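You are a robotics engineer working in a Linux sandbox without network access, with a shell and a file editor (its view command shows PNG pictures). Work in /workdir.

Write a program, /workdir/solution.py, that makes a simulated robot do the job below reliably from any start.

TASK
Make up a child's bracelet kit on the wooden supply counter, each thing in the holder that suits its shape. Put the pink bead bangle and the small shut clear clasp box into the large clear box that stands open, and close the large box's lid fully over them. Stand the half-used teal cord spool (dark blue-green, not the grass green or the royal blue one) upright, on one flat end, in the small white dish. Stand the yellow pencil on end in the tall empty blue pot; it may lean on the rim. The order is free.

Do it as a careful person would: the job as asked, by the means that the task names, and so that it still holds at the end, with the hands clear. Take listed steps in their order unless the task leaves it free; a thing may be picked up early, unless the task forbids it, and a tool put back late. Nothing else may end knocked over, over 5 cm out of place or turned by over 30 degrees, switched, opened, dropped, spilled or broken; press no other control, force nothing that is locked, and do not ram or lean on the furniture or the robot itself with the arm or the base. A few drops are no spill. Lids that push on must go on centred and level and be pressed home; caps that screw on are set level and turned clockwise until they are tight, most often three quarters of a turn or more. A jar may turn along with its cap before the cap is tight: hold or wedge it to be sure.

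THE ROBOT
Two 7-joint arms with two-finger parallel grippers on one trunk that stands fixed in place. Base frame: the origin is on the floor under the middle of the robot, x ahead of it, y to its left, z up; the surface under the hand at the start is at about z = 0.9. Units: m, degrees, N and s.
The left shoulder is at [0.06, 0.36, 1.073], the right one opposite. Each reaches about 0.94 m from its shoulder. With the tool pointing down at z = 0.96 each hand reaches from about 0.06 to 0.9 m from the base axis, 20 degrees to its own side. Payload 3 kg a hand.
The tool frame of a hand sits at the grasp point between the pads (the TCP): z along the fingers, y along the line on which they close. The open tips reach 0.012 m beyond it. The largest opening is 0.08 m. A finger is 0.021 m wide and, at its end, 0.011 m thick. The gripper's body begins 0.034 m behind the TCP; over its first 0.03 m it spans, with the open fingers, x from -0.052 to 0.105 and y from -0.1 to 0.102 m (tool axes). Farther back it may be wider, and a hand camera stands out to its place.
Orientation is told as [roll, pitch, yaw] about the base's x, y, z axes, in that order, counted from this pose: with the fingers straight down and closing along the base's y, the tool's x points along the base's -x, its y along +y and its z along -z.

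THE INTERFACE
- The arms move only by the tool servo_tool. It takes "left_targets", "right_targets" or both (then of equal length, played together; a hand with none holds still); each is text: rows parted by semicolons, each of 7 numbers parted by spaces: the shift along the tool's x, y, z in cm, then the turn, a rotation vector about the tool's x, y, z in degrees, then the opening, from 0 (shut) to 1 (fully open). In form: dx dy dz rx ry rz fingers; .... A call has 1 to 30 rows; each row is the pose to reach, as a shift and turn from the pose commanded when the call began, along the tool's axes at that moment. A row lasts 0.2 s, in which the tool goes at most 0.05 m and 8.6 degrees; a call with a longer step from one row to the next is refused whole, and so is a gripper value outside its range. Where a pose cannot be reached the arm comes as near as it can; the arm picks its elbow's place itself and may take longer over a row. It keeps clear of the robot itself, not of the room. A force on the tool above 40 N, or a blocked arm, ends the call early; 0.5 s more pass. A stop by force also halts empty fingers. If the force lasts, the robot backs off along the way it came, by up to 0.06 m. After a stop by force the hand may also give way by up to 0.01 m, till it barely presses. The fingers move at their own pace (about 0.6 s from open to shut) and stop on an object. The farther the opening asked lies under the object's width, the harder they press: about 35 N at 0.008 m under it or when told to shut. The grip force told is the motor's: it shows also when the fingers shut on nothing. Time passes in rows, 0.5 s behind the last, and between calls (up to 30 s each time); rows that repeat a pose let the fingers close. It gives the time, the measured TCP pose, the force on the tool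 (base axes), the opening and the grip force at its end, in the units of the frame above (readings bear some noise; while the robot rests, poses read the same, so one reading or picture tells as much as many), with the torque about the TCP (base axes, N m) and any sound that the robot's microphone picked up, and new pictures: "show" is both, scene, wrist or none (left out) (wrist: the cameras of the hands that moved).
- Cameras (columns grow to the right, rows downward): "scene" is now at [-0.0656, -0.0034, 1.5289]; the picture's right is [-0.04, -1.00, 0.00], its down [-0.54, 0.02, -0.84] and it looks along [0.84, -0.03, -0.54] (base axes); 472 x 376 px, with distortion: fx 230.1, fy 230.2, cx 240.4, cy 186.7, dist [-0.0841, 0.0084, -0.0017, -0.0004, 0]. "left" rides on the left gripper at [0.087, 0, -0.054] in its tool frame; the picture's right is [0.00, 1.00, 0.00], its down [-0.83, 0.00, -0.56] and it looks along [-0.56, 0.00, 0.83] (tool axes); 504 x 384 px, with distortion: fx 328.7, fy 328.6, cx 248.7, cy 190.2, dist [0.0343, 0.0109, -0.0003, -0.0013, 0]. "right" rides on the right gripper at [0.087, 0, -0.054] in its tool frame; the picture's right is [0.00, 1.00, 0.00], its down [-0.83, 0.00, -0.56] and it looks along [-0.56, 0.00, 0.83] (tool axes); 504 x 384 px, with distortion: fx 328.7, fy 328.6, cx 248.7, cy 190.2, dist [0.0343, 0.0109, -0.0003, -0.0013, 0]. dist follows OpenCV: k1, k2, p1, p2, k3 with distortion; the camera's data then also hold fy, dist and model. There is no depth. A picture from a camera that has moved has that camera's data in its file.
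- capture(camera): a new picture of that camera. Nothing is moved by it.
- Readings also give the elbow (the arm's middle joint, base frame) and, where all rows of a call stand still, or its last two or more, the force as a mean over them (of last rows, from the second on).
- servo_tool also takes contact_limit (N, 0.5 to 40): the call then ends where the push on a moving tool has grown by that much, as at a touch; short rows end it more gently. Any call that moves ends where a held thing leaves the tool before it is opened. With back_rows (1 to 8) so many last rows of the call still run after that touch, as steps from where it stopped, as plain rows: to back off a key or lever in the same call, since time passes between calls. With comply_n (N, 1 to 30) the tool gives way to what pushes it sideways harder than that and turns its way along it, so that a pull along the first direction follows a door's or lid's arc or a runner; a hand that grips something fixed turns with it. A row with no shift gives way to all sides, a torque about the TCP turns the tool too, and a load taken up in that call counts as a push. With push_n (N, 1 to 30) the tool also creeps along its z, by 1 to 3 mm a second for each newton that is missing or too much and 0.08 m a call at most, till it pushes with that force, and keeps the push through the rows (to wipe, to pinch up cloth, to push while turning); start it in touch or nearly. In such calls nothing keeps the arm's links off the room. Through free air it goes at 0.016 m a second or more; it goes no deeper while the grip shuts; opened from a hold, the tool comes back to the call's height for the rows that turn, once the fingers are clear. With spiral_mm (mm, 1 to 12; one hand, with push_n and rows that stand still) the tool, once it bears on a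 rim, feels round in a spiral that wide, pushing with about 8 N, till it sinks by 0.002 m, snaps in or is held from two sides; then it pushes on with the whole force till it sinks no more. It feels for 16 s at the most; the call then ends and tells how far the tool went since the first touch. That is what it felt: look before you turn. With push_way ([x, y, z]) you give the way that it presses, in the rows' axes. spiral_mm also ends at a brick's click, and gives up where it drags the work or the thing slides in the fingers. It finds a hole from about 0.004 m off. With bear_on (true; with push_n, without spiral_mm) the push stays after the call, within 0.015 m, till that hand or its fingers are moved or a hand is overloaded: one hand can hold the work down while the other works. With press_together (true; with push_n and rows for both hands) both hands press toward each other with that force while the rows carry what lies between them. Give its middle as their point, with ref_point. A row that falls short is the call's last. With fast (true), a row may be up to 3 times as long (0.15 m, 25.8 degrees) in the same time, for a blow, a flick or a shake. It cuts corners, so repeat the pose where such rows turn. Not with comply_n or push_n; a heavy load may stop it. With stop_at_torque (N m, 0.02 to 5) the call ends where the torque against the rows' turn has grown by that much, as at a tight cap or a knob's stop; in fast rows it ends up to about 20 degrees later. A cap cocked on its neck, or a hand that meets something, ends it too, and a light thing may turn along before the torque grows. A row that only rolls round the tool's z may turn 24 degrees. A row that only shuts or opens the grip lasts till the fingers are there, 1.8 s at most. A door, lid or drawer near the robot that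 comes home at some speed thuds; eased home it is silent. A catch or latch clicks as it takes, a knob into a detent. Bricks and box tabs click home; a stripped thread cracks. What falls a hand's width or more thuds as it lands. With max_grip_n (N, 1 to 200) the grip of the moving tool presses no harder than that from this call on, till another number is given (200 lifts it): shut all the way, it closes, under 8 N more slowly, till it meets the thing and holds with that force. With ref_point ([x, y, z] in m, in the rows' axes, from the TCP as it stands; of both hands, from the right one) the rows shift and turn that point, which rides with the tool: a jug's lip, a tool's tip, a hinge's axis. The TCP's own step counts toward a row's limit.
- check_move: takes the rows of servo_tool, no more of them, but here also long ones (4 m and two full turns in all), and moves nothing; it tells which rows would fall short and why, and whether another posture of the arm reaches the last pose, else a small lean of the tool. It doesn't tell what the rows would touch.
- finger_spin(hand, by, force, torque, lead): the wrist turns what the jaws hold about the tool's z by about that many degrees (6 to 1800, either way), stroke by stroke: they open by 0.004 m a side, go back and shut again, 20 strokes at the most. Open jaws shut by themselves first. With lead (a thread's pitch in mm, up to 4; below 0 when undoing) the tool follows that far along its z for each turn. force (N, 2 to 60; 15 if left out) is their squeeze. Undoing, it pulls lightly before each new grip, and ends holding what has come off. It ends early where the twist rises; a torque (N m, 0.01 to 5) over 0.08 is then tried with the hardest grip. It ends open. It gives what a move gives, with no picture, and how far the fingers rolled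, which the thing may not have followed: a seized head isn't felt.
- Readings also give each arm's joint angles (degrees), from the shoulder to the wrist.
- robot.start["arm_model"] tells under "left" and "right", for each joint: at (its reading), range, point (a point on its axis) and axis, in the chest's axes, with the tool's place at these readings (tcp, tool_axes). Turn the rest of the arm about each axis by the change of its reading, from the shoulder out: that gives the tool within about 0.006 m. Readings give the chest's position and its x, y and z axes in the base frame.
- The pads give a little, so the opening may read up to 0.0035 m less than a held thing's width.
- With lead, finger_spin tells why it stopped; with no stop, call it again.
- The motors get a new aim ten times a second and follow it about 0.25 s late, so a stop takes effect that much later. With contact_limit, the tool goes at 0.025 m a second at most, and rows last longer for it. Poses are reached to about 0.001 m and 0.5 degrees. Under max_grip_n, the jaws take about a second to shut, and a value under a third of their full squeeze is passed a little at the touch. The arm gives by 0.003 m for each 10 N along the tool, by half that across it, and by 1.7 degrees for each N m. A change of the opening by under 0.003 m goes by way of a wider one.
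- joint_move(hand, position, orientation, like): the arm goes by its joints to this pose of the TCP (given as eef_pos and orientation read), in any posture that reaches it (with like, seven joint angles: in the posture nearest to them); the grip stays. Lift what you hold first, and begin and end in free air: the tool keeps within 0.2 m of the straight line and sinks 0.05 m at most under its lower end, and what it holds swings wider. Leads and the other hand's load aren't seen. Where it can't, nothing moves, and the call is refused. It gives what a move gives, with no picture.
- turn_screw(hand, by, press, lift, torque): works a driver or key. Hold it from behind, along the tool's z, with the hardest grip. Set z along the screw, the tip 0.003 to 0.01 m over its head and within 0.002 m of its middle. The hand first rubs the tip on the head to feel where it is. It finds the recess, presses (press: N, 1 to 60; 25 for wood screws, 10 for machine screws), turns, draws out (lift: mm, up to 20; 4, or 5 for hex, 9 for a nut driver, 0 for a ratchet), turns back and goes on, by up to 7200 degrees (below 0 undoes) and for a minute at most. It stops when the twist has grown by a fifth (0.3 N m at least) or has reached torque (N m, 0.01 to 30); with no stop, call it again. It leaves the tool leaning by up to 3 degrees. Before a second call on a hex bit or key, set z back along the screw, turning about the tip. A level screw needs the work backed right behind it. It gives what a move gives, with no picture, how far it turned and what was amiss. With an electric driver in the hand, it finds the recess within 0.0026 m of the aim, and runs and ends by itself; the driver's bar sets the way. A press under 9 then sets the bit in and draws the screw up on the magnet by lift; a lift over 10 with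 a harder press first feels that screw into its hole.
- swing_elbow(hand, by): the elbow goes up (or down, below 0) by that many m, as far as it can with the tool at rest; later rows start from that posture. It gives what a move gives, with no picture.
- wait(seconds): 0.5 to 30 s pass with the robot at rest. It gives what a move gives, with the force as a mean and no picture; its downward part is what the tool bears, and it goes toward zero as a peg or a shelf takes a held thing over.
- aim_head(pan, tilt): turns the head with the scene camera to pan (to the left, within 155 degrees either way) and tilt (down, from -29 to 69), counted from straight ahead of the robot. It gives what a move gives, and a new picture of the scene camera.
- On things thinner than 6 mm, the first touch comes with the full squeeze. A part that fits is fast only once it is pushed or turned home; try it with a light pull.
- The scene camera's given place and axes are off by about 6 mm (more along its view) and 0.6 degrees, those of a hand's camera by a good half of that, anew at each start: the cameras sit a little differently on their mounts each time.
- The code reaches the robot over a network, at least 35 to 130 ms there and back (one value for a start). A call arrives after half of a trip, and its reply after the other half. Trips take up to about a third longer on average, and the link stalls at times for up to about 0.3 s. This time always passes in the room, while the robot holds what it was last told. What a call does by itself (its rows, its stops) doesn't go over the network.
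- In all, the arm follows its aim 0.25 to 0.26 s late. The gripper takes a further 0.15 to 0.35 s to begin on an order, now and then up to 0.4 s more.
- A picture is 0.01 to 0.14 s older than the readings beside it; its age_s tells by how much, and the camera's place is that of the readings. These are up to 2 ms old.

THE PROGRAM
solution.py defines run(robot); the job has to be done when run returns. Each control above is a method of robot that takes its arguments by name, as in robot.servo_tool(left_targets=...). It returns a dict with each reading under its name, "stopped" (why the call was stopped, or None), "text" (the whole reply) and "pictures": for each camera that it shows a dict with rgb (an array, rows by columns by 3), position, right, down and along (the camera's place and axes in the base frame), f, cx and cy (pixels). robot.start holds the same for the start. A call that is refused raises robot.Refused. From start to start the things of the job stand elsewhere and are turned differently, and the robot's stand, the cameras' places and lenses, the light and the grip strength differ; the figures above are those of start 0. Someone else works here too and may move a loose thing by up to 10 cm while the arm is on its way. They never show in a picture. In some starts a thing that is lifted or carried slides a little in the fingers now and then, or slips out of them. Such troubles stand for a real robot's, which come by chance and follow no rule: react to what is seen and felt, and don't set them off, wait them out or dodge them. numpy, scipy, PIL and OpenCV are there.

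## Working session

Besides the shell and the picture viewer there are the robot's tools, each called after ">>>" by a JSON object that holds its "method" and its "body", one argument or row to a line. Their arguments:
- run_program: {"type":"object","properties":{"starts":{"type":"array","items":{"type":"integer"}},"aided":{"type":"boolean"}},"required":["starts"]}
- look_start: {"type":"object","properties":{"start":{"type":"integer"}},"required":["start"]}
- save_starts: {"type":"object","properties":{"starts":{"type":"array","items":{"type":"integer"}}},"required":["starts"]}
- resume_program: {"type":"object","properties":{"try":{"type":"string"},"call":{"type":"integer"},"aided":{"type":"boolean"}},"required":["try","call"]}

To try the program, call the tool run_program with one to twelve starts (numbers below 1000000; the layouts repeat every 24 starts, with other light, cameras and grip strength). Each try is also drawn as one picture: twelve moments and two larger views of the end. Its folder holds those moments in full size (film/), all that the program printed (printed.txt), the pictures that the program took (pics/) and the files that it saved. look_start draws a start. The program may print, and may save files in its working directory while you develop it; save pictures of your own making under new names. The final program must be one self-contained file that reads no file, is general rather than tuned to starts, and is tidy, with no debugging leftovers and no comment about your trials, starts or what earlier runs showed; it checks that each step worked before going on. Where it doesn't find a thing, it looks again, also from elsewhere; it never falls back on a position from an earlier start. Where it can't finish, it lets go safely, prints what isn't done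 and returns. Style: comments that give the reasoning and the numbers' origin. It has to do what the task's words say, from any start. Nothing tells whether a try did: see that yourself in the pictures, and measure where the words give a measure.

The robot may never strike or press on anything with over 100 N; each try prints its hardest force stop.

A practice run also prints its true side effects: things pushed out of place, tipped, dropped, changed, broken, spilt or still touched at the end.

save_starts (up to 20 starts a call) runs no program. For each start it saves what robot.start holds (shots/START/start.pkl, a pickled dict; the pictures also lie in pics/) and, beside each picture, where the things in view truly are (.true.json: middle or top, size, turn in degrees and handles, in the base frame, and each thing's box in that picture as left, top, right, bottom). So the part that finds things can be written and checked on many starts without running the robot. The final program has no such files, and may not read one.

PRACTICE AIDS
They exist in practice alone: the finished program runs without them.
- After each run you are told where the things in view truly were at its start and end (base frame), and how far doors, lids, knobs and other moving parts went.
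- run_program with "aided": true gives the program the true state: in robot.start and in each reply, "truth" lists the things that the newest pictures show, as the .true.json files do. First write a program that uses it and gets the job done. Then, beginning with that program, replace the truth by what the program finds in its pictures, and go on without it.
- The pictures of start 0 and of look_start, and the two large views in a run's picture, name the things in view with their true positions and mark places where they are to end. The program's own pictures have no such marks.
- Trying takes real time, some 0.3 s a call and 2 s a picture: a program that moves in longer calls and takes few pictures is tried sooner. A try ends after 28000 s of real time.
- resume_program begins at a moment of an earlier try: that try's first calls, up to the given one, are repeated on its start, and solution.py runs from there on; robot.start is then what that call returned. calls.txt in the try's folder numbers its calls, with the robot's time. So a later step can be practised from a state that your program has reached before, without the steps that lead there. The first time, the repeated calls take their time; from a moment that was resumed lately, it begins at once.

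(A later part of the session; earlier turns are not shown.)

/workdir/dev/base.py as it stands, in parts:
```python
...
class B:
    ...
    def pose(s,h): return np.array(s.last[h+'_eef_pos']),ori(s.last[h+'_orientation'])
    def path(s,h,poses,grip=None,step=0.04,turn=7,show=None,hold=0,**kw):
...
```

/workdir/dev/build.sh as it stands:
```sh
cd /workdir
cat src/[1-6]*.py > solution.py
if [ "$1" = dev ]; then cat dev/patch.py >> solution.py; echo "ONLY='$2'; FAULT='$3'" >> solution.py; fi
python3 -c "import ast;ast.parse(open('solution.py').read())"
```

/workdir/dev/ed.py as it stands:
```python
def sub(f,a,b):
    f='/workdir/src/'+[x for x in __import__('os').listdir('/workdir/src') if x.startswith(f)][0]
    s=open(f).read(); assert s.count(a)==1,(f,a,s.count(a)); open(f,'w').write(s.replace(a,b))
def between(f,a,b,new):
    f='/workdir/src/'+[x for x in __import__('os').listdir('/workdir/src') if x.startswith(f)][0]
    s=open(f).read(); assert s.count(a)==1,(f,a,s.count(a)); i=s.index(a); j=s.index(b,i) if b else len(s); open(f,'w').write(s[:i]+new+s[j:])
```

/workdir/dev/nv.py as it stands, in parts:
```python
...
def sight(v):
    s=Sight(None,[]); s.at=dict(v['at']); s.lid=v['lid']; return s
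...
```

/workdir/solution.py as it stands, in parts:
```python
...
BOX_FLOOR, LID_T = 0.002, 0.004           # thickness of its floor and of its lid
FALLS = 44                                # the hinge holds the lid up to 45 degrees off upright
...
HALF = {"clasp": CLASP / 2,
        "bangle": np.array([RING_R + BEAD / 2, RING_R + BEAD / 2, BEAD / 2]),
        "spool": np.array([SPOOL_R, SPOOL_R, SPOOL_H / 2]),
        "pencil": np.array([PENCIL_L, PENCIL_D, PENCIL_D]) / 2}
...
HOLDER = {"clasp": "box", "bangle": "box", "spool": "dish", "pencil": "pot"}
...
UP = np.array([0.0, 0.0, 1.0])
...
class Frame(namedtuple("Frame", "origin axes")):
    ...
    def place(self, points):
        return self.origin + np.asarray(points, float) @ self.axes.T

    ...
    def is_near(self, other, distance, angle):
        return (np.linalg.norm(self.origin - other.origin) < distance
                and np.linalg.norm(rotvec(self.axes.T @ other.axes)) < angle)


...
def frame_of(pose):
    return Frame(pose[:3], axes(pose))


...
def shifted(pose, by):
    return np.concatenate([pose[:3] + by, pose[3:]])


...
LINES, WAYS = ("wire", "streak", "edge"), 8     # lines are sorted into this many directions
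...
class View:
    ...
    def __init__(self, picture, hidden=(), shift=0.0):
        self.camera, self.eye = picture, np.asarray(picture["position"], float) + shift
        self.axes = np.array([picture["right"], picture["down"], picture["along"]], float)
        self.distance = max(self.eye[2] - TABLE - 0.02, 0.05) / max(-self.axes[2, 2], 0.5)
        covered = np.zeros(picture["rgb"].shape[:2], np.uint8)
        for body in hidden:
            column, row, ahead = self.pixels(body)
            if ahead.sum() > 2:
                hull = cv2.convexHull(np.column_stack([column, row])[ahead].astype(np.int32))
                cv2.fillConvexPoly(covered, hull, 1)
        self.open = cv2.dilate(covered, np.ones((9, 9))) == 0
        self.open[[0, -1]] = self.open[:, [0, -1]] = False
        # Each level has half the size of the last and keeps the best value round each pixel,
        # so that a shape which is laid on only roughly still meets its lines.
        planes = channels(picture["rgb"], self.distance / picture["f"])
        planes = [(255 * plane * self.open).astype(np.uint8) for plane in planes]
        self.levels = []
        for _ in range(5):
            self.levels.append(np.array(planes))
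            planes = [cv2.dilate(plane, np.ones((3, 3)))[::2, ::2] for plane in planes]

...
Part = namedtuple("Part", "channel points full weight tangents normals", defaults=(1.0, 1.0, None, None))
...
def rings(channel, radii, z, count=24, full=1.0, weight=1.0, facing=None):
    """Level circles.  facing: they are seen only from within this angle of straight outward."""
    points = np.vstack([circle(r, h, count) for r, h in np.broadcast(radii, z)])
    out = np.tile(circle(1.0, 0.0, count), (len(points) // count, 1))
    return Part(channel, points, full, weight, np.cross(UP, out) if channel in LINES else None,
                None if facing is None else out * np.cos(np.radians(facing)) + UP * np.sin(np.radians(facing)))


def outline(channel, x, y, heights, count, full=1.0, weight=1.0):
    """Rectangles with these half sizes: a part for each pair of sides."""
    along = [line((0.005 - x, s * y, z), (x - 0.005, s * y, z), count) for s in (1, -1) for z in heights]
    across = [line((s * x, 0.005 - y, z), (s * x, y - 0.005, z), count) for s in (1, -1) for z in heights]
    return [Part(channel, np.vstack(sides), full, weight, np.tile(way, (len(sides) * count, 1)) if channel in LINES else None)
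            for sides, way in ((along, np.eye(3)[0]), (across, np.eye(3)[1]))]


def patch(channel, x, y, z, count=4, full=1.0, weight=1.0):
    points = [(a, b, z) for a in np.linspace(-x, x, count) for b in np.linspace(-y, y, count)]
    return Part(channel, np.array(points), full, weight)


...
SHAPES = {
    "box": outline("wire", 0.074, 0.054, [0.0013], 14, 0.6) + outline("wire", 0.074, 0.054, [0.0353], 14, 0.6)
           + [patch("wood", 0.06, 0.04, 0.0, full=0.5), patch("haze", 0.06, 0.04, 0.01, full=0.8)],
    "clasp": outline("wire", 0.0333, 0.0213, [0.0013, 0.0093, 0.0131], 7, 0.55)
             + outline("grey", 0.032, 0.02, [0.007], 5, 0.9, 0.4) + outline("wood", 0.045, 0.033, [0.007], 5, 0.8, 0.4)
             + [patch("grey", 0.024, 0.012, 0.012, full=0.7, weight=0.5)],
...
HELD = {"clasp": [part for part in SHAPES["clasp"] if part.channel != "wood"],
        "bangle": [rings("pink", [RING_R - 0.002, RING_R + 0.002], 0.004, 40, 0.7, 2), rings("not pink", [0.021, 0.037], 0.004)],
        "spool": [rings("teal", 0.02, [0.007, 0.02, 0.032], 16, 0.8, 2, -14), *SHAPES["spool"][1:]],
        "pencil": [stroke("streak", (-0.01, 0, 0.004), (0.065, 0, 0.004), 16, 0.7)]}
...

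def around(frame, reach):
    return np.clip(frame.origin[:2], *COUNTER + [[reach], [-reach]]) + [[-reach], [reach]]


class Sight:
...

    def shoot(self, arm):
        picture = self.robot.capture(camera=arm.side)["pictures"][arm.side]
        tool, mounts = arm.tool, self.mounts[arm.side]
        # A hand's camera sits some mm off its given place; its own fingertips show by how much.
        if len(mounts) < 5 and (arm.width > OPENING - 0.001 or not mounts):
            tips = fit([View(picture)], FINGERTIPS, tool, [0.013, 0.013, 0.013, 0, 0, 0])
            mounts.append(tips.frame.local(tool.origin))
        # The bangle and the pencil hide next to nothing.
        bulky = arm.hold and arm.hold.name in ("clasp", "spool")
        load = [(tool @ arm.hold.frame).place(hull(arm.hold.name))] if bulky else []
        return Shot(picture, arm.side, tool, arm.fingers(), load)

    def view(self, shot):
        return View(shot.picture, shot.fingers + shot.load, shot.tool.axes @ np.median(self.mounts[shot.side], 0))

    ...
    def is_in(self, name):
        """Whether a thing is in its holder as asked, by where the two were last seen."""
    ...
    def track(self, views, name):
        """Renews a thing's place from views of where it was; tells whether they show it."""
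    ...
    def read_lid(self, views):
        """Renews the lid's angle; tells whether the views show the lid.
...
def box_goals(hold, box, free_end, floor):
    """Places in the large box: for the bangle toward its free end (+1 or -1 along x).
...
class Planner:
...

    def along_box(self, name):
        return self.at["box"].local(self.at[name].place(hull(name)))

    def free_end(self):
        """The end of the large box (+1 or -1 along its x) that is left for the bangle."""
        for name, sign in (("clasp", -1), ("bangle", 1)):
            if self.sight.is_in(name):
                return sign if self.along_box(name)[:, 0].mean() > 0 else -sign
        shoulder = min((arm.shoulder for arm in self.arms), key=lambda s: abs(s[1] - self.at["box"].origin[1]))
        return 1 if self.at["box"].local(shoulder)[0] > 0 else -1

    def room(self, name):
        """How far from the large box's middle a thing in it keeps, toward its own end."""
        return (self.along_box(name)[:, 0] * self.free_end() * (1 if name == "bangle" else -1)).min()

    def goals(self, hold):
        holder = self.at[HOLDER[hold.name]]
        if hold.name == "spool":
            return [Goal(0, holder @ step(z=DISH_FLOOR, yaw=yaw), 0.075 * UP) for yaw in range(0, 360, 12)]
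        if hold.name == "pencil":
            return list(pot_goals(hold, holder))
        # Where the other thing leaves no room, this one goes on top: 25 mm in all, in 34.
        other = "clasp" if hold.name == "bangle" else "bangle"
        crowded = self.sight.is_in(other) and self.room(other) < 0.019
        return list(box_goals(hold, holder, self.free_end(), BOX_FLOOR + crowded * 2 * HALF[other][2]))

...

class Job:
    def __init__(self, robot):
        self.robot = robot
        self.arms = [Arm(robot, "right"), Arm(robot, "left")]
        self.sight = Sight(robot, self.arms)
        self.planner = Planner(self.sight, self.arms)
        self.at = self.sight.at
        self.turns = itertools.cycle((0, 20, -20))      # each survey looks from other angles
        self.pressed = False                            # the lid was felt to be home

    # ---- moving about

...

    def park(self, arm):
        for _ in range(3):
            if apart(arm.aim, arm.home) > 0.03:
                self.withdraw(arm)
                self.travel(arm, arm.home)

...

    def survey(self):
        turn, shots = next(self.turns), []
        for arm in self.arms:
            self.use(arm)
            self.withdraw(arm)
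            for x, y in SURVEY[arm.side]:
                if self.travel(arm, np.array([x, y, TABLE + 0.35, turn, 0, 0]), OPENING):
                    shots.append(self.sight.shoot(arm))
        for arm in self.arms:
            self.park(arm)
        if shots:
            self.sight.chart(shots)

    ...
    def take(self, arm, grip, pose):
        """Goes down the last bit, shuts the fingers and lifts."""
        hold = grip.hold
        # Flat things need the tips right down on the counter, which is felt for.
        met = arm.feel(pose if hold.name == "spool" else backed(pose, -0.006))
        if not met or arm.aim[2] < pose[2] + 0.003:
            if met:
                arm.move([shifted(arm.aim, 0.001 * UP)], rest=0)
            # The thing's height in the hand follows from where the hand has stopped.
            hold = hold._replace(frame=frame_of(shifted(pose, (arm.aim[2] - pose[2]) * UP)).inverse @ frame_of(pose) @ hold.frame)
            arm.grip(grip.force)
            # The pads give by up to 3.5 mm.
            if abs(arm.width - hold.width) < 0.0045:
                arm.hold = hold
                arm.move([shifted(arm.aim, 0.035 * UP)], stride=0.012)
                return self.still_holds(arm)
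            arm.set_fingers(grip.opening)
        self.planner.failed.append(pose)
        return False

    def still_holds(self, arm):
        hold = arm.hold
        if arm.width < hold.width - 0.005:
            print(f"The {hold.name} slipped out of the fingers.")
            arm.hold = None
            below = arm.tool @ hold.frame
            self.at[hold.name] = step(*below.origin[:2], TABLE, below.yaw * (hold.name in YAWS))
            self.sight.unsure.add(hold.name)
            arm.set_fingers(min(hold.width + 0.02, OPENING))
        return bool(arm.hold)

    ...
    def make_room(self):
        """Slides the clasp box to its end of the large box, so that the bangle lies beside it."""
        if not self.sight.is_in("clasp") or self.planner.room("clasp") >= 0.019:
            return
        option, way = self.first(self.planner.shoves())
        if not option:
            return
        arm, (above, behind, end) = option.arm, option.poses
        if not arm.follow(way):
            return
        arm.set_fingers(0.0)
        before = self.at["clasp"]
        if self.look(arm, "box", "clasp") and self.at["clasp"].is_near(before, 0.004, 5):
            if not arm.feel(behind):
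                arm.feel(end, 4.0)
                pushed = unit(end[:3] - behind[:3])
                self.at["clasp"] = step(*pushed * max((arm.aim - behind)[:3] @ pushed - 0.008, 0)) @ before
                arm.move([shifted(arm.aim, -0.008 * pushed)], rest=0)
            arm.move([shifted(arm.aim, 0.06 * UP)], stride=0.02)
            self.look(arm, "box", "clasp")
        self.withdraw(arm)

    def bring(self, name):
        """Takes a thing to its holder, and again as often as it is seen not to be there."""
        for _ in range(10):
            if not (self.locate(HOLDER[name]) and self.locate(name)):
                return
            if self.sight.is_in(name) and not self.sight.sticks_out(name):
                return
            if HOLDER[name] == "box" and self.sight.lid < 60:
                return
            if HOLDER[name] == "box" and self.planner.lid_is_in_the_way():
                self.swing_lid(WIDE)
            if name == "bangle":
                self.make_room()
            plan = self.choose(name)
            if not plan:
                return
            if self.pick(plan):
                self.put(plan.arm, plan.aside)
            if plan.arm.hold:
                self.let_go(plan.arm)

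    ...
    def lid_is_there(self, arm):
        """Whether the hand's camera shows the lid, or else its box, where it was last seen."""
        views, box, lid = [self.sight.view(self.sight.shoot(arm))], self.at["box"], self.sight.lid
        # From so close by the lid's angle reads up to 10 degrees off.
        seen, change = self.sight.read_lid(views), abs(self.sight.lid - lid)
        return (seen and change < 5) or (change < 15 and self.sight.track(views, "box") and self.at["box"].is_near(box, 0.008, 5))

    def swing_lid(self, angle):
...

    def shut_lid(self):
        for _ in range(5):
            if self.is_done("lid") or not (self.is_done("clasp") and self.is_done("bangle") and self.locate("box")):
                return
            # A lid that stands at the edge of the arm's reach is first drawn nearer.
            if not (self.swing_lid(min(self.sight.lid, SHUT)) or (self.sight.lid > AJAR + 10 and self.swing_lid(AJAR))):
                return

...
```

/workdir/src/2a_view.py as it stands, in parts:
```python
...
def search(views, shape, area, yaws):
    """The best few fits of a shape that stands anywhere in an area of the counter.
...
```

```bash
cd /workdir; python3 - <<'E'
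import re,glob,numpy as np,collections
seen=collections.OrderedDict(); n=0
for r in sorted(glob.glob('runs/0*_start*')):
    try: L=open(r+'/log.txt').read().split('\n')
    except: continue
    if not any('choose -> clasp' in l for l in L) or not any('choose -> pencil' in l for l in L): continue
    n+=1; cur='-'
    for l in L:
        m=re.search(r'choose -> (\w+)',l)
        if m: cur=m[1]
        if 'swing_lid' in l and '->' not in l: cur='lid'
        if 'take -> True' in l: cur+='(held)'
        if 'land -> True' in l: cur=cur.split('(')[0]+'(done)'
        m=re.search(r'~~ ([a-z \-]+) \[(.*?)\] \[(.*?)\] (\S+) (\S+)',l)
        if m and 'lid' not in m[1]:
            a,b=(np.array(eval(m[i])) for i in(2,3)); d=np.linalg.norm(a-b)
            if d>0.02 and abs(a[2]-b[2])<.002 and 'done' not in cur: print(r[5:],'L%d'%(int(r.split('start')[1])%24),cur,'|',m[1],'%.0f'%(1000*d))
print(n)
E
```

```text
014_start48 L0 spool | bead tub 105
014_start48 L0 spool | bead tub 105
014_start48 L0 spool | bead tub 105
014_start48 L0 spool | bead tub 105
014_start48 L0 spool | bead tub 105
014_start48 L0 spool | bead tub 105
014_start48 L0 spool | bead tub 105
014_start48 L0 spool | bead tub 105
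014_start48 L0 spool | bead tub 105
014_start48 L0 spool | bead tub 105
014_start48 L0 spool | bead tub 105
014_start48 L0 spool(held) | bead tub 105
014_start48 L0 spool(held) | bead tub 105
014_start48 L0 pencil | bead tub 105
014_start48 L0 pencil | pencil 53
014_start48 L0 pencil(held) | bead tub 105
014_start48 L0 pencil(held) | bead tub 105
014_start48 L0 pencil(held) | bead tub 105
014_start48 L0 pencil(held) | bead tub 105
014_start48 L0 pencil(held) | bead tub 105
014_start48 L0 pencil(held) | bead tub 105
014_start48 L0 pencil(held) | bead tub 105
014_start48 L0 pencil(held) | bead tub 105
014_start48 L0 pencil(held) | bead tub 105
014_start48 L0 pencil(held) | bead tub 105
014_start48 L0 pencil(held) | bead tub 105
014_start48 L0 pencil(held) | bead tub 105
014_start48 L0 pencil(held) | bead tub 105
014_start48 L0 pencil(held) | bead tub 105
014_start48 L0 pencil(held) | bead tub 105
014_start48 L0 pencil(held) | bead tub 105
014_start48 L0 pencil(held) | bead tub 105
014_start48 L0 pencil(held) | bead tub 105
014_start48 L0 pencil(held) | bead tub 105
014_start48 L0 pencil | bead tub 105
014_start61 L13 pencil | bead tub 105
014_start61 L13 pencil | bead tub 105
014_start61 L13 pencil | bead tub 105
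014_start61 L13 pencil | bead tub 105
014_start61 L13 pencil | bead tub 105
014_start61 L13 pencil | bead tub 105
014_start61 L13 pencil | bead tub 105
014_start61 L13 pencil(held) | bead tub 105
014_start61 L13 pencil(held) | bead tub 105
014_start61 L13 pencil(held) | bead tub 105
014_start61 L13 pencil(held) | bead tub 105
014_start61 L13 pencil(held) | bead tub 105
014_start61 L13 pencil(held) | bead tub 105
014_start61 L13 pencil(held) | bead tub 105
014_start61 L13 pencil(held) | bead tub 105
014_start61 L13 pencil(held) | bead tub 105
014_start61 L13 pencil(held) | bead tub 105
014_start61 L13 pencil(held) | bead tub 105
014_start61 L13 pencil(held) | bead tub 105
014_start61 L13 pencil(held) | bead tub 105
014_start61 L13 pencil(held) | bead tub 105
014_start61 L13 pencil(held) | bead tub 105
014_start61 L13 pencil(held) | bead tub 105
014_start61 L13 pencil(held) | bead tub 105
014_start61 L13 pencil(held) | bead tub 105
014_start61 L13 pencil(held) | bead tub 105
014_start61 L13 pencil(held) | bead tub 105
014_start61 L13 pencil(held) | bead tub 105
014_start61 L13 pencil(held) | bead tub 105
014_start61 L13 pencil(held) | bead tub 105
014_start61 L13 pencil(held) | bead tub 105
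015_start52 L4 bangle | bead bangle 95
015_start52 L4 lid | bead bangle 21
015_start60 L12 pencil | spare tool pot 58
017_start100 L4 pencil | pencil 84
017_start96 L0 pencil | pencil 51
017_start97 L1 lid | sorting dish 95
020_start113 L17 bangle | bead bangle 89
021_start131 L11 pencil | pencil 71
024_start113 L17 spool | half-used cord spool 61
038_start150 L6 clasp(held) | clasp box 27
038_start169 L1 bangle | bead bangle 70
038_start172 L4 clasp(held) | clasp box 42
45
```

```bash
cd /workdir; python3 - <<'E'
import sys; sys.path.insert(0,'dev')
from ed import *
sub('2b','''    return [Part(channel, np.vstack(sides), full, weight, np.tile(way, (len(sides) * count, 1)) if channel in LINES else None)
            for sides, way in ((along, np.eye(3)[0]), (across, np.eye(3)[1]))]''','''    tangents = (np.tile(way, (len(along) * count, 1)) if channel in LINES else None for way in np.eye(3))
    return [Part(channel, np.vstack(sides), full, weight, way) for sides, way in zip((along, across), tangents)]''')
sub('2b','''0.004, 40, 0.7, 2), rings("not pink", [0.021, 0.037], 0.004)],
        "spool"''','''0.004, 40, 0.7, 2), SHAPES["bangle"][1]],
        "spool"''')
sub('2b','''def patch(channel, x, y, z, count=4, full=1.0, weight=1.0):
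''','''def patch(channel, x, y, z, count=4, full=1.0, weight=1.0):
    """A level grid with these half sizes."""
''')
sub('2a','''                hull = cv2.convexHull(np.column_stack([column, row])[ahead].astype(np.int32))
                cv2.fillConvexPoly(covered, hull, 1)''','''                cv2.fillConvexPoly(covered, cv2.convexHull(np.column_stack([column, row])[ahead].astype(np.int32)), 1)''')
sub('6','''            hold = hold._replace(frame=frame_of(shifted(pose, (arm.aim[2] - pose[2]) * UP)).inverse @ frame_of(pose) @ hold.frame)
''','''            stopped = frame_of(shifted(pose, (arm.aim[2] - pose[2]) * UP))
            hold = hold._replace(frame=stopped.inverse @ frame_of(pose) @ hold.frame)
''')
sub('6','''        # From so close by the lid's angle reads up to 10 degrees off.
        seen, change = self.sight.read_lid(views), abs(self.sight.lid - lid)
        return (seen and change < 5) or (change < 15 and self.sight.track(views, "box") and self.at["box"].is_near(box, 0.008, 5))
''','''        if self.sight.read_lid(views) and abs(self.sight.lid - lid) < 5:
            return True
        # From so close by, the lid's angle may read 10 degrees off.
        return abs(self.sight.lid - lid) < 15 and self.sight.track(views, "box") and self.at["box"].is_near(box, 0.008, 5)
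''')
sub('6','arm, (above, behind, end) = option.arm, option.poses','arm, (_, behind, end) = option.arm, option.poses')
sub('6','''class Job:
''','''class Job:
    """Does the steps, and looks at the outcome of each."""

''')
sub('6','''    def survey(self):
''','''    def survey(self):
        """Pictures the whole counter with both hands' cameras, and finds all that is on it."""
''')
sub('6','''    def still_holds(self, arm):
''','''    def still_holds(self, arm):
        """The fingers close in where a thing slips out; it is then sought under the hand."""
''')
sub('6','''    def park(self, arm):
''','''    def park(self, arm):
        """Takes the hand back to its own side, clear of the counter."""
''')
sub('6','''    def shut_lid(self):
''','''    def shut_lid(self):
        """Shuts the large box, once both things are in it, till it is felt and seen to be shut."""
''')
sub('6','''            if HOLDER[name] == "box" and self.sight.lid < 60:
                return
''','''            if HOLDER[name] == "box" and self.sight.lid < FALLS:
                return                    # nothing goes into a shut box
''')
sub('6','''        if not self.sight.is_in("clasp") or self.planner.room("clasp") >= 0.019:''','''        if not self.planner.crowds("clasp"):''')
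sub('5','''        crowded = self.sight.is_in(other) and self.room(other) < 0.019
        return list(box_goals(hold, holder, self.free_end(), BOX_FLOOR + crowded * 2 * HALF[other][2]))''','''        return list(box_goals(hold, holder, self.free_end(), BOX_FLOOR + self.crowds(other) * 2 * HALF[other][2]))''')
sub('5','''    def goals(self, hold):
''','''    def crowds(self, name):
        """Whether a thing lies in the large box where the fingers would come down with the other."""
        return self.sight.is_in(name) and self.room(name) < 0.019

    def goals(self, hold):
        """All the ways in which a held thing may be let go in its holder."""
''')
sub('5','''    def along_box(self, name):
''','''    def along_box(self, name):
        """A thing's outermost points in the large box's frame."""
''')
sub('4','''    def shoot(self, arm):
''','''    def shoot(self, arm):
        """A picture from a hand's camera, with all that blocks its view."""
''')
sub('4','''def around(frame, reach):
''','''def around(frame, reach):
    """The corners of a square of the counter round a place."""
''')
E
sh dev/build.sh; awk 'length>125{print NR": "length": "$0}' solution.py; python3 -c "
import solution as S, numpy as np, importlib.util as u
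sp=u.spec_from_file_location('o','old/clean_018.py'); o=u.module_from_spec(sp); sp.loader.exec_module(o)
a=S.outline('wire',.07,.05,[.001,.01],5); b=o.outline('wire',.07,.05,[.001,.01],5)
print(all(np.allclose(x.points,y.points) and np.allclose(x.tangents,y.tangents) for x,y in zip(a,b)), S.outline('grey',.07,.05,[.001],5)[1].tangents)"; tail -5 solution.py; wc solution.py; cp solution.py old/clean_040.py
```

```text
True None
        print("Not done: " + "; ".join(missing) + "." if missing else "The kit is made up.")


def run(robot):
    Job(robot).work()
 1806 12339 94588 solution.py
```

>>> {"method": "run_program", "body": {
  "starts": [1201,1202,1203,1204,1205,1206,1207,1208,1209,1210,1211,1212]
}}

```text
start 1201: the program ran to its end; ended at 421 s after 196 calls; force stops 0; side effects: none; picture: runs/040_start1201/film.png
truly, at the start (base frame, m): bead bangle middle [0.605, -0.344, 0.904], turned -52.0 degrees; card box middle [0.854, -0.135, 0.918], turned 95.0 degrees; clasp box middle [0.578, -0.201, 0.904], turned 149.0 degrees; card box lid middle [0.786, -0.141, 0.991], turned to 100.1 degrees (shut 0.0, open 170.0); half-used cord spool middle [0.567, -0.052, 0.923], turned -147.0 degrees; sorting dish middle [0.727, -0.117, 0.916], turned -3.0 degrees; pencil middle [0.496, 0.208, 0.904], turned 73.0 degrees; spare tool pot middle [0.689, 0.266, 0.955], turned -5.0 degrees; spray bottle trigger middle [0.864, -0.304, 1.125], turned to -0.0 degrees (shut 0.0, open 20.0); clasp box lid middle [0.578, -0.201, 0.912], turned to -0.0 degrees (shut 0.0, open 170.0); lobster clasp middle [0.552, -0.199, 0.903], turned 134.0 degrees; lobster clasp middle [0.558, -0.189, 0.903], turned -40.0 degrees; lobster clasp middle [0.563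, -0.18, 0.903], turned 158.0 degrees; spray bottle middle [0.87, -0.34, 1.035], turned -80.0 degrees
truly, at the end (base frame, m): bead bangle middle [0.87, -0.165, 0.906], turned 153.0 degrees; card box middle [0.854, -0.134, 0.918], turned 96.0 degrees; clasp box middle [0.854, -0.087, 0.906], turned -167.0 degrees; card box lid middle [0.854, -0.134, 0.939], turned to -0.0 degrees (shut 0.0, open 170.0); half-used cord spool middle [0.728, -0.119, 0.927], turned -156.0 degrees; sorting dish middle [0.727, -0.117, 0.916], turned -3.0 degrees; pencil middle [0.643, 0.263, 0.987], turned -5.0 degrees; spare tool pot middle [0.689, 0.266, 0.955], turned -5.0 degrees
truly, parts that move: card box lid turns from 0 (shut) to 170 (open) degrees: 100.1 at the start, -0 to 126.5 on the way, -0 at the end; spray bottle trigger turns from 0 (shut) to 20 (open) degrees: -0 at the start, -0 to -0 on the way, -0 at the end; clasp box lid turns from 0 (shut) to 170 (open) degrees: -0 at the start, -0 to -0 on the way, -0 at the end; top supply unit drawer slides from 0 (shut) to 475 (open) mm: 0 at the start, 0 to 0 on the way, 0 at the end; second supply unit drawer slides from 0 (shut) to 475 (open) mm: 0 at the start, 0 to 0 on the way, 0 at the end
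The bangle slipped out of the fingers.
The bangle slipped out of the fingers.
The spool slipped out of the fingers.
The kit is made up.

start 1202: the program ran to its end; ended at 292 s after 134 calls; force stops 0; side effects: none; picture: runs/040_start1202/film.png
truly, at the start (base frame, m): bead bangle middle [0.717, -0.194, 0.904], turned -27.0 degrees; card box middle [0.538, -0.014, 0.918], turned 25.0 degrees; clasp box middle [0.648, -0.389, 0.904], turned 61.0 degrees; card box lid middle [0.509, 0.048, 0.991], turned to 100.1 degrees (shut 0.0, open 170.0); half-used cord spool middle [0.684, 0.063, 0.923], turned -96.0 degrees; sorting dish middle [0.791, -0.07, 0.916], turned 114.0 degrees; pencil middle [0.467, 0.198, 0.904], turned 75.0 degrees; spare tool pot middle [0.668, 0.25, 0.955], turned 115.0 degrees; bead jar lid middle [0.8, 0.16, 0.994], turned -90.0 degrees; bead jar middle [0.8, 0.16, 0.949], turned -90.0 degrees; bead tub middle [0.825, 0.275, 0.92], turned -90.0 degrees
truly, at the end (base frame, m): bead bangle middle [0.513, -0.036, 0.906], turned -6.0 degrees; card box middle [0.538, -0.014, 0.918], turned 25.0 degrees; clasp box middle [0.585, -0.003, 0.906], turned 115.0 degrees; card box lid middle [0.538, -0.014, 0.939], turned to 0.0 degrees (shut 0.0, open 170.0); half-used cord spool middle [0.792, -0.069, 0.927], turned -97.0 degrees; sorting dish middle [0.791, -0.07, 0.916], turned 114.0 degrees; pencil middle [0.622, 0.246, 0.987], turned -9.0 degrees; spare tool pot middle [0.668, 0.25, 0.955], turned 115.0 degrees
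truly, parts that move: card box lid turns from 0 (shut) to 170 (open) degrees: 100.1 at the start, 0 to 100.2 on the way, 0 at the end; clasp box lid turns from 0 (shut) to 170 (open) degrees: -0 at the start, -0 to -0 on the way, -0 at the end; spray bottle trigger turns from 0 (shut) to 20 (open) degrees: -0 at the start, -0 to -0 on the way, -0 at the end; top supply unit drawer slides from 0 (shut) to 475 (open) mm: 0 at the start, 0 to 0 on the way, 0 at the end; second supply unit drawer slides from 0 (shut) to 475 (open) mm: 0 at the start, 0 to 0 on the way, 0 at the end; dial turns from 0 (shut) to 355 (open) degrees: 0 at the start, 0 to 0 on the way, 0 at the end
The kit is made up.

start 1203: the program ran to its end; ended at 301 s after 138 calls; force stops 0; side effects: none; picture: runs/040_start1203/film.png
truly, at the start (base frame, m): bead bangle middle [0.542, -0.359, 0.904], turned -104.0 degrees; card box middle [0.763, -0.093, 0.918], turned -49.0 degrees; clasp box middle [0.654, -0.352, 0.904], turned 125.0 degrees; card box lid middle [0.815, -0.049, 0.991], turned to 100.1 degrees (shut 0.0, open 170.0); half-used cord spool middle [0.506, -0.014, 0.923], turned -84.0 degrees; sorting dish middle [0.783, 0.087, 0.916], turned -131.0 degrees; pencil middle [0.521, 0.131, 0.904], turned -133.0 degrees; spare tool pot middle [0.547, 0.325, 0.955], turned -96.0 degrees; spray bottle trigger middle [0.864, -0.304, 1.125], turned to -0.0 degrees (shut 0.0, open 20.0); clasp box lid middle [0.654, -0.352, 0.912], turned to -0.0 degrees (shut 0.0, open 170.0); lobster clasp middle [0.631, -0.339, 0.903], turned 111.0 degrees; lobster clasp middle [0.64, -0.333, 0.903], turned -62.0 degrees; lobster clasp middle [0.649, -0.327, 0.903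], turned 133.0 degrees; spray bottle middle [0.87, -0.34, 1.035], turned -80.0 degrees
truly, at the end (base frame, m): bead bangle middle [0.735, -0.077, 0.906], turned -124.0 degrees; card box middle [0.763, -0.093, 0.918], turned -49.0 degrees; clasp box middle [0.788, -0.134, 0.906], turned -140.0 degrees; card box lid middle [0.763, -0.093, 0.939], turned to -0.0 degrees (shut 0.0, open 170.0); half-used cord spool middle [0.785, 0.087, 0.927], turned -92.0 degrees; sorting dish middle [0.783, 0.087, 0.916], turned -131.0 degrees; pencil middle [0.505, 0.341, 0.986], turned 137.0 degrees; spare tool pot middle [0.547, 0.325, 0.955], turned -96.0 degrees
truly, parts that move: card box lid turns from 0 (shut) to 170 (open) degrees: 100.1 at the start, -0 to 100.2 on the way, -0 at the end; spray bottle trigger turns from 0 (shut) to 20 (open) degrees: -0 at the start, -0 to -0 on the way, -0 at the end; clasp box lid turns from 0 (shut) to 170 (open) degrees: -0 at the start, -0 to -0 on the way, -0 at the end; top supply unit drawer slides from 0 (shut) to 475 (open) mm: 0 at the start, 0 to 0 on the way, 0 at the end; supply cupboard door turns from 0 (shut) to 108 (open) degrees: 0 at the start, 0 to 0 on the way, 0 at the end; second supply unit drawer slides from 0 (shut) to 475 (open) mm: 0 at the start, 0 to 0 on the way, 0 at the end
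The kit is made up.

start 1204: the program ran to its end; ended at 336 s after 140 calls; force stops 0; side effects: none; picture: runs/040_start1204/film.png
truly, at the start (base frame, m): bead bangle middle [0.458, -0.31, 0.904], turned -70.0 degrees; card box middle [0.678, -0.002, 0.918], turned 162.0 degrees; clasp box middle [0.666, -0.162, 0.904], turned -53.0 degrees; card box lid middle [0.656, -0.067, 0.991], turned to 100.1 degrees (shut 0.0, open 170.0); half-used cord spool middle [0.658, 0.325, 0.923], turned 98.0 degrees; sorting dish middle [0.686, 0.205, 0.916], turned -173.0 degrees; pencil middle [0.509, 0.04, 0.904], turned -102.0 degrees; spare tool pot middle [0.5, 0.333, 0.955], turned 19.0 degrees; spray bottle trigger middle [0.814, -0.304, 1.125], turned to -0.0 degrees (shut 0.0, open 20.0); clasp box lid middle [0.665, -0.162, 0.912], turned to -0.0 degrees (shut 0.0, open 170.0); lobster clasp middle [0.671, -0.189, 0.903], turned -43.0 degrees; lobster clasp middle [0.691, -0.174, 0.903], turned -68.0 degrees; bead jar lid middle [0.8, 0.21, 0.994], turned -90.0 degrees; spray bottle middle [0.82, -0.34, 1.035], turned -80.0 degrees
truly, at the end (base frame, m): bead bangle middle [0.652, 0.016, 0.906], turned -163.0 degrees; card box middle [0.678, -0.002, 0.918], turned 162.0 degrees; clasp box middle [0.723, -0.009, 0.906], turned 71.0 degrees; card box lid middle [0.678, -0.002, 0.939], turned to -0.0 degrees (shut 0.0, open 170.0); half-used cord spool middle [0.684, 0.205, 0.927], turned 12.0 degrees; sorting dish middle [0.686, 0.205, 0.916], turned -173.0 degrees; pencil middle [0.53, 0.299, 0.987], turned -46.0 degrees; spare tool pot middle [0.5, 0.333, 0.955], turned 19.0 degrees; microfibre cloth middle [0.557, -0.582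, 0.903]
truly, parts that move: card box lid turns from 0 (shut) to 170 (open) degrees: 100.1 at the start, -0 to 100.2 on the way, -0 at the end; spray bottle trigger turns from 0 (shut) to 20 (open) degrees: -0 at the start, -0 to -0 on the way, -0 at the end; clasp box lid turns from 0 (shut) to 170 (open) degrees: -0 at the start, -0 to -0 on the way, -0 at the end; top supply unit drawer slides from 0 (shut) to 475 (open) mm: 0 at the start, 0 to 0 on the way, 0 at the end; second supply unit drawer slides from 0 (shut) to 475 (open) mm: 0 at the start, 0 to 0 on the way, 0 at the end
The kit is made up.

start 1205: the program ran to its end; ended at 310 s after 140 calls; force stops 0; side effects: none; picture: runs/040_start1205/film.png
truly, at the start (base frame, m): bead bangle middle [0.539, -0.188, 0.904], turned -5.0 degrees; card box middle [0.739, -0.062, 0.918], turned -57.0 degrees; clasp box middle [0.655, -0.246, 0.904], turned 99.0 degrees; card box lid middle [0.797, -0.025, 0.991], turned to 100.1 degrees (shut 0.0, open 170.0); half-used cord spool middle [0.776, 0.086, 0.923], turned 173.0 degrees; sorting dish middle [0.65, 0.109, 0.916], turned 86.0 degrees; pencil middle [0.585, 0.21, 0.904], turned 13.0 degrees; spare tool pot middle [0.673, 0.332, 0.955], turned 129.0 degrees; spray bottle trigger middle [0.864, -0.254, 1.125], turned to -0.0 degrees (shut 0.0, open 20.0); clasp box lid middle [0.655, -0.246, 0.912], turned to -0.0 degrees (shut 0.0, open 170.0); lobster clasp middle [0.64, -0.224, 0.903], turned 84.0 degrees; lobster clasp middle [0.652, -0.223, 0.903], turned -90.0 degrees; lobster clasp middle [0.662, -0.221, 0.903], turned 107.0 degrees; bead jar lid middle [0.85, 0.26, 0.994], turned -90.0 degrees; spray bottle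 middle [0.87, -0.29, 1.035], turned -80.0 degrees
truly, at the end (base frame, m): bead bangle middle [0.712, -0.042, 0.906], turned -2.0 degrees; card box middle [0.739, -0.062, 0.918], turned -57.0 degrees; clasp box middle [0.755, -0.106, 0.906], turned 33.0 degrees; card box lid middle [0.739, -0.062, 0.939], turned to -0.0 degrees (shut 0.0, open 170.0); half-used cord spool middle [0.653, 0.11, 0.927], turned 180.0 degrees; sorting dish middle [0.65, 0.109, 0.916], turned 86.0 degrees; pencil middle [0.626, 0.333, 0.988], turned -1.0 degrees; spare tool pot middle [0.673, 0.332, 0.955], turned 129.0 degrees
truly, parts that move: card box lid turns from 0 (shut) to 170 (open) degrees: 100.1 at the start, -0 to 100.2 on the way, -0 at the end; spray bottle trigger turns from 0 (shut) to 20 (open) degrees: -0 at the start, -0 to -0 on the way, -0 at the end; clasp box lid turns from 0 (shut) to 170 (open) degrees: -0 at the start, -0 to -0 on the way, -0 at the end; top supply unit drawer slides from 0 (shut) to 475 (open) mm: 0 at the start, 0 to 0 on the way, 0 at the end; second supply unit drawer slides from 0 (shut) to 475 (open) mm: 0 at the start, 0 to 0 on the way, 0 at the end; dial turns from 0 (shut) to 355 (open) degrees: 0 at the start, 0 to 0 on the way, 0 at the end
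The kit is made up.

start 1206: the program ran to its end; ended at 314 s after 140 calls; force stops 0; side effects: none; picture: runs/040_start1206/film.png
truly, at the start (base frame, m): bead bangle middle [0.712, -0.344, 0.904], turned -178.0 degrees; card box middle [0.728, -0.022, 0.918], turned -179.0 degrees; clasp box middle [0.592, -0.345, 0.904], turned -164.0 degrees; card box lid middle [0.729, -0.091, 0.991], turned to 100.1 degrees (shut 0.0, open 170.0); half-used cord spool middle [0.691, 0.172, 0.923], turned 61.0 degrees; sorting dish middle [0.862, 0.078, 0.916], turned -96.0 degrees; pencil middle [0.572, 0.141, 0.904], turned 134.0 degrees; spare tool pot middle [0.745, 0.299, 0.955], turned -168.0 degrees; lobster clasp middle [0.566, -0.341, 0.903], turned -156.0 degrees; clasp box lid middle [0.592, -0.345, 0.912], turned to -0.0 degrees (shut 0.0, open 170.0); lobster clasp middle [0.569, -0.351, 0.903], turned 7.0 degrees; lobster clasp middle [0.572, -0.362, 0.903], turned -177.0 degrees; bead jar lid middle [0.9, 0.21, 0.994], turned -90.0 degrees; bead jar middle [0.9, 0.21, 0.949], turned -90.0 degrees
truly, at the end (base frame, m): bead bangle middle [0.696, -0.011, 0.906], turned 78.0 degrees; card box middle [0.728, -0.022, 0.918], turned -179.0 degrees; clasp box middle [0.773, -0.014, 0.906], turned 92.0 degrees; card box lid middle [0.728, -0.022, 0.939], turned to -0.0 degrees (shut 0.0, open 170.0); half-used cord spool middle [0.863, 0.079, 0.927], turned 28.0 degrees; sorting dish middle [0.862, 0.078, 0.916], turned -96.0 degrees; pencil middle [0.698, 0.296, 0.989], turned 179.0 degrees; spare tool pot middle [0.745, 0.299, 0.955], turned -168.0 degrees
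truly, parts that move: card box lid turns from 0 (shut) to 170 (open) degrees: 100.1 at the start, -0 to 100.2 on the way, -0 at the end; clasp box lid turns from 0 (shut) to 170 (open) degrees: -0 at the start, -0 to -0 on the way, -0 at the end; spray bottle trigger turns from 0 (shut) to 20 (open) degrees: -0 at the start, -0 to -0 on the way, -0 at the end; supply cupboard door turns from 0 (shut) to 108 (open) degrees: 0 at the start, 0 to 0 on the way, 0 at the end; top supply unit drawer slides from 0 (shut) to 475 (open) mm: 0 at the start, 0 to 0 on the way, 0 at the end; second supply unit drawer slides from 0 (shut) to 475 (open) mm: 0 at the start, 0 to 0 on the way, 0 at the end
The kit is made up.

start 1207: the program ran to its end; ended at 290 s after 134 calls; force stops 0; side effects: none; picture: runs/040_start1207/film.png
truly, at the start (base frame, m): bead bangle middle [0.542, -0.417, 0.904], turned -81.0 degrees; card box middle [0.54, -0.148, 0.918], turned -66.0 degrees; clasp box middle [0.639, -0.415, 0.904], turned -112.0 degrees; card box lid middle [0.602, -0.12, 0.991], turned to 100.1 degrees (shut 0.0, open 170.0); half-used cord spool middle [0.772, -0.09, 0.923], turned 112.0 degrees; sorting dish middle [0.799, 0.093, 0.916], turned -124.0 degrees; pencil middle [0.511, 0.142, 0.904], turned 34.0 degrees; spare tool pot middle [0.595, 0.311, 0.955], turned -103.0 degrees; spray bottle trigger middle [0.814, -0.304, 1.125], turned to -0.0 degrees (shut 0.0, open 20.0); clasp box lid middle [0.639, -0.415, 0.912], turned to -0.0 degrees (shut 0.0, open 170.0); lobster clasp middle [0.641, -0.441, 0.903], turned -125.0 degrees; microfibre cloth middle [0.557, -0.582, 0.903]; spray bottle middle [0.82, -0.34, 1.035], turned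 -80.0 degrees; bead jar lid middle [0.8, 0.21, 0.994], turned -90.0 degrees
truly, at the end (base frame, m): bead bangle middle [0.518, -0.124, 0.906], turned -118.0 degrees; card box middle [0.54, -0.148, 0.918], turned -66.0 degrees; clasp box middle [0.553, -0.195, 0.906], turned -156.0 degrees; card box lid middle [0.54, -0.148, 0.939], turned to -0.0 degrees (shut 0.0, open 170.0); half-used cord spool middle [0.799, 0.093, 0.927], turned 163.0 degrees; sorting dish middle [0.799, 0.093, 0.916], turned -124.0 degrees; pencil middle [0.549, 0.312, 0.987], turned -4.0 degrees; spare tool pot middle [0.595, 0.311, 0.955], turned -103.0 degrees; microfibre cloth middle [0.557, -0.582, 0.903]
truly, parts that move: card box lid turns from 0 (shut) to 170 (open) degrees: 100.1 at the start, -0 to 100.2 on the way, -0 at the end; spray bottle trigger turns from 0 (shut) to 20 (open) degrees: -0 at the start, -0 to -0 on the way, -0 at the end; clasp box lid turns from 0 (shut) to 170 (open) degrees: -0 at the start, -0 to -0 on the way, -0 at the end; top supply unit drawer slides from 0 (shut) to 475 (open) mm: 0 at the start, 0 to 0 on the way, 0 at the end; second supply unit drawer slides from 0 (shut) to 475 (open) mm: 0 at the start, 0 to 0 on the way, 0 at the end; supply cupboard door turns from 0 (shut) to 108 (open) degrees: 0 at the start, 0 to 0 on the way, 0 at the end
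The kit is made up.

start 1208: the program ran to its end; ended at 298 s after 133 calls; force stops 0; side effects: none; picture: runs/040_start1208/film.png
truly, at the start (base frame, m): bead bangle middle [0.749, -0.382, 0.904], turned -137.0 degrees; card box middle [0.594, -0.21, 0.918], turned -5.0 degrees; clasp box middle [0.762, -0.248, 0.904], turned -8.0 degrees; card box lid middle [0.6, -0.142, 0.991], turned to 100.1 degrees (shut 0.0, open 170.0); half-used cord spool middle [0.613, -0.028, 0.923], turned 46.0 degrees; sorting dish middle [0.867, -0.069, 0.916], turned -136.0 degrees; pencil middle [0.528, 0.191, 0.904], turned 133.0 degrees; spare tool pot middle [0.696, 0.159, 0.955], turned 136.0 degrees; bead jar lid middle [0.85, 0.21, 0.994], turned -90.0 degrees; bead jar middle [0.85, 0.21, 0.949], turned -90.0 degrees; spray bottle trigger middle [0.864, -0.304, 1.125], turned to -0.0 degrees (shut 0.0, open 20.0); bead tub middle [0.875, 0.325, 0.92], turned -90.0 degrees; clasp box lid middle [0.762, -0.248, 0.912], turned to -0.0 degrees (shut 0.0, open 170.0)
truly, at the end (base frame, m): bead bangle middle [0.562, -0.218, 0.906], turned -98.0 degrees; card box middle [0.594, -0.21, 0.918], turned -5.0 degrees; clasp box middle [0.638, -0.22, 0.906], turned 85.0 degrees; card box lid middle [0.594, -0.21, 0.939], turned to -0.0 degrees (shut 0.0, open 170.0); half-used cord spool middle [0.869, -0.07, 0.927], turned 64.0 degrees; sorting dish middle [0.867, -0.069, 0.916], turned -136.0 degrees; pencil middle [0.651, 0.16, 0.987], turned 178.0 degrees; spare tool pot middle [0.696, 0.159, 0.955], turned 135.0 degrees
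truly, parts that move: card box lid turns from 0 (shut) to 170 (open) degrees: 100.1 at the start, -0 to 100.2 on the way, -0 at the end; spray bottle trigger turns from 0 (shut) to 20 (open) degrees: -0 at the start, -0 to -0 on the way, -0 at the end; clasp box lid turns from 0 (shut) to 170 (open) degrees: -0 at the start, -0 to -0 on the way, -0 at the end; top supply unit drawer slides from 0 (shut) to 475 (open) mm: 0 at the start, 0 to 0 on the way, 0 at the end; second supply unit drawer slides from 0 (shut) to 475 (open) mm: 0 at the start, 0 to 0 on the way, 0 at the end
The kit is made up.

start 1209: the program ran to its end; ended at 405 s after 171 calls; force stops 0; side effects: none; picture: runs/040_start1209/film.png
truly, at the start (base frame, m): bead bangle middle [0.558, -0.269, 0.904], turned 37.0 degrees; card box middle [0.738, -0.321, 0.918], turned 92.0 degrees; clasp box middle [0.893, -0.575, 0.904], turned -81.0 degrees; card box lid middle [0.67, -0.324, 0.991], turned to 100.1 degrees (shut 0.0, open 170.0); half-used cord spool middle [0.717, -0.002, 0.923], turned 66.0 degrees; sorting dish middle [0.927, -0.184, 0.916], turned 178.0 degrees; pencil middle [0.569, 0.13, 0.904], turned 89.0 degrees; spare tool pot middle [0.685, 0.203, 0.955], turned -72.0 degrees; microfibre cloth middle [0.657, -0.582, 0.903]; spray bottle trigger middle [0.914, -0.304, 1.125], turned to -0.0 degrees (shut 0.0, open 20.0)
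truly, at the end (base frame, m): bead bangle middle [0.747, -0.353, 0.906], turned 20.0 degrees; card box middle [0.738, -0.321, 0.918], turned 92.0 degrees; clasp box middle [0.746, -0.276, 0.906], turned -178.0 degrees; card box lid middle [0.738, -0.321, 0.939], turned to -0.0 degrees (shut 0.0, open 170.0); half-used cord spool middle [0.925, -0.186, 0.927], turned 57.0 degrees; sorting dish middle [0.926, -0.187, 0.916], turned 177.0 degrees; pencil middle [0.672, 0.207, 0.968], turned -19.0 degrees; spare tool pot middle [0.685, 0.203, 0.955], turned -72.0 degrees
truly, parts that move: card box lid turns from 0 (shut) to 170 (open) degrees: 100.1 at the start, -0 to 100.2 on the way, -0 at the end; spray bottle trigger turns from 0 (shut) to 20 (open) degrees: -0 at the start, -0 to -0 on the way, -0 at the end; clasp box lid turns from 0 (shut) to 170 (open) degrees: -0 at the start, -0 to 0.2 on the way, -0 at the end; top supply unit drawer slides from 0 (shut) to 475 (open) mm: 0 at the start, 0 to 0 on the way, 0 at the end; second supply unit drawer slides from 0 (shut) to 475 (open) mm: 0 at the start, 0 to 0 on the way, 0 at the end
The kit is made up.

start 1210: the program ran to its end; ended at 307 s after 134 calls; force stops 0; side effects: none; picture: runs/040_start1210/film.png
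truly, at the start (base frame, m): bead bangle middle [0.526, -0.398, 0.904], turned 33.0 degrees; card box middle [0.624, -0.214, 0.918], turned 29.0 degrees; clasp box middle [0.756, -0.405, 0.904], turned -96.0 degrees; card box lid middle [0.59, -0.155, 0.991], turned to 100.1 degrees (shut 0.0, open 170.0); half-used cord spool middle [0.699, 0.143, 0.923], turned -73.0 degrees; sorting dish middle [0.797, 0.029, 0.916], turned 91.0 degrees; pencil middle [0.53, 0.157, 0.904], turned 83.0 degrees; spare tool pot middle [0.651, 0.291, 0.955], turned -173.0 degrees; bead jar lid middle [0.85, 0.21, 0.994], turned -90.0 degrees; bead jar middle [0.85, 0.21, 0.949], turned -90.0 degrees; spray bottle trigger middle [0.864, -0.304, 1.125], turned to -0.0 degrees (shut 0.0, open 20.0)
truly, at the end (base frame, m): bead bangle middle [0.603, -0.24, 0.906], turned 48.0 degrees; card box middle [0.624, -0.214, 0.918], turned 29.0 degrees; clasp box middle [0.67, -0.2, 0.906], turned -60.0 degrees; card box lid middle [0.624, -0.214, 0.939], turned to -0.0 degrees (shut 0.0, open 170.0); half-used cord spool middle [0.797, 0.027, 0.927], turned -83.0 degrees; sorting dish middle [0.797, 0.029, 0.916], turned 91.0 degrees; pencil middle [0.607, 0.291, 0.987], turned -3.0 degrees; spare tool pot middle [0.652, 0.291, 0.955], turned -173.0 degrees
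truly, parts that move: card box lid turns from 0 (shut) to 170 (open) degrees: 100.1 at the start, -0 to 100.2 on the way, -0 at the end; spray bottle trigger turns from 0 (shut) to 20 (open) degrees: -0 at the start, -0 to -0 on the way, -0 at the end; clasp box lid turns from 0 (shut) to 170 (open) degrees: -0 at the start, -0 to -0 on the way, -0 at the end; top supply unit drawer slides from 0 (shut) to 475 (open) mm: 0 at the start, 0 to 0 on the way, 0 at the end; supply cupboard door turns from 0 (shut) to 108 (open) degrees: 0 at the start, 0 to 0 on the way, 0 at the end; second supply unit drawer slides from 0 (shut) to 475 (open) mm: 0 at the start, 0 to 0 on the way, 0 at the end
The kit is made up.

start 1211: the program ran to its end; ended at 341 s after 156 calls; force stops 0; side effects: none; picture: runs/040_start1211/film.png
truly, at the start (base frame, m): bead bangle middle [0.677, -0.34, 0.904], turned -106.0 degrees; card box middle [0.799, -0.134, 0.918], turned -89.0 degrees; clasp box middle [0.694, -0.214, 0.904], turned -60.0 degrees; card box lid middle [0.867, -0.133, 0.991], turned to 100.1 degrees (shut 0.0, open 170.0); half-used cord spool middle [0.613, 0.091, 0.923], turned -95.0 degrees; sorting dish middle [0.856, 0.054, 0.916], turned 179.0 degrees; pencil middle [0.541, 0.228, 0.904], turned 83.0 degrees; spare tool pot middle [0.688, 0.236, 0.955], turned -9.0 degrees; bead jar lid middle [0.9, 0.21, 0.994], turned -90.0 degrees; clasp box lid middle [0.694, -0.214, 0.912], turned to -0.0 degrees (shut 0.0, open 170.0); bead jar middle [0.9, 0.21, 0.949], turned -90.0 degrees; lobster clasp middle [0.696, -0.24, 0.903], turned -53.0 degrees; bead tub middle [0.925, 0.325, 0.92], turned -90.0 degrees
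truly, at the end (base frame, m): bead bangle middle [0.791, -0.165, 0.906], turned -104.0 degrees; card box middle [0.799, -0.134, 0.918], turned -89.0 degrees; clasp box middle [0.792, -0.088, 0.906], turned 1.0 degrees; card box lid middle [0.799, -0.134, 0.939], turned to -0.0 degrees (shut 0.0, open 170.0); half-used cord spool middle [0.855, 0.055, 0.927], turned -127.0 degrees; sorting dish middle [0.856, 0.054, 0.916], turned 179.0 degrees; pencil middle [0.643, 0.233, 0.987], turned 2.0 degrees; spare tool pot middle [0.688, 0.236, 0.955], turned -9.0 degrees
truly, parts that move: card box lid turns from 0 (shut) to 170 (open) degrees: 100.1 at the start, -0 to 100.2 on the way, -0 at the end; clasp box lid turns from 0 (shut) to 170 (open) degrees: -0 at the start, -0 to -0 on the way, -0 at the end; top supply unit drawer slides from 0 (shut) to 475 (open) mm: 0 at the start, 0 to 0 on the way, 0 at the end; second supply unit drawer slides from 0 (shut) to 475 (open) mm: 0 at the start, 0 to 0 on the way, 0 at the end
The kit is made up.

start 1212: the program ran to its end; ended at 325 s after 143 calls; force stops 0; side effects: none; picture: runs/040_start1212/film.png
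truly, at the start (base frame, m): bead bangle middle [0.53, -0.414, 0.904], turned 134.0 degrees; card box middle [0.808, -0.189, 0.918], turned -12.0 degrees; clasp box middle [0.56, -0.123, 0.904], turned -89.0 degrees; card box lid middle [0.823, -0.122, 0.991], turned to 100.1 degrees (shut 0.0, open 170.0); half-used cord spool middle [0.447, 0.132, 0.923], turned -57.0 degrees; sorting dish middle [0.73, 0.042, 0.916], turned 18.0 degrees; pencil middle [0.527, 0.156, 0.904], turned -75.0 degrees; spare tool pot middle [0.656, 0.182, 0.955], turned 79.0 degrees; bead jar lid middle [0.8, 0.21, 0.994], turned -90.0 degrees; spray bottle trigger middle [0.814, -0.304, 1.125], turned to -0.0 degrees (shut 0.0, open 20.0); lobster clasp middle [0.549, -0.147, 0.903], turned -81.0 degrees; clasp box lid middle [0.56, -0.123, 0.912], turned to -0.0 degrees (shut 0.0, open 170.0); lobster clasp middle [0.56, -0.147, 0.903], turned 84.0 degrees; lobster clasp middle [0.572, -0.146, 0.903], turned -104.0 degrees; bead jar middle [0.8, 0.21, 0.949], turned -90.0 degrees
truly, at the end (base frame, m): bead bangle middle [0.779, -0.193, 0.906], turned 114.0 degrees; card box middle [0.81, -0.189, 0.918], turned -12.0 degrees; clasp box middle [0.853, -0.207, 0.906], turned -111.0 degrees; card box lid middle [0.81, -0.189, 0.939], turned to -0.0 degrees (shut 0.0, open 170.0); half-used cord spool middle [0.732, 0.042, 0.927], turned -30.0 degrees; sorting dish middle [0.73, 0.042, 0.916], turned 18.0 degrees; pencil middle [0.691, 0.212, 0.988], turned -134.0 degrees; spare tool pot middle [0.656, 0.182, 0.955], turned 79.0 degrees; microfibre cloth middle [0.557, -0.582, 0.903]
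truly, parts that move: card box lid turns from 0 (shut) to 170 (open) degrees: 100.1 at the start, -0 to 107.9 on the way, -0 at the end; spray bottle trigger turns from 0 (shut) to 20 (open) degrees: -0 at the start, -0 to -0 on the way, -0 at the end; clasp box lid turns from 0 (shut) to 170 (open) degrees: -0 at the start, -0 to -0 on the way, -0 at the end; top supply unit drawer slides from 0 (shut) to 475 (open) mm: 0 at the start, 0 to 0 on the way, 0 at the end; second supply unit drawer slides from 0 (shut) to 475 (open) mm: 0 at the start, 0 to 0 on the way, 0 at the end
The kit is made up.
```

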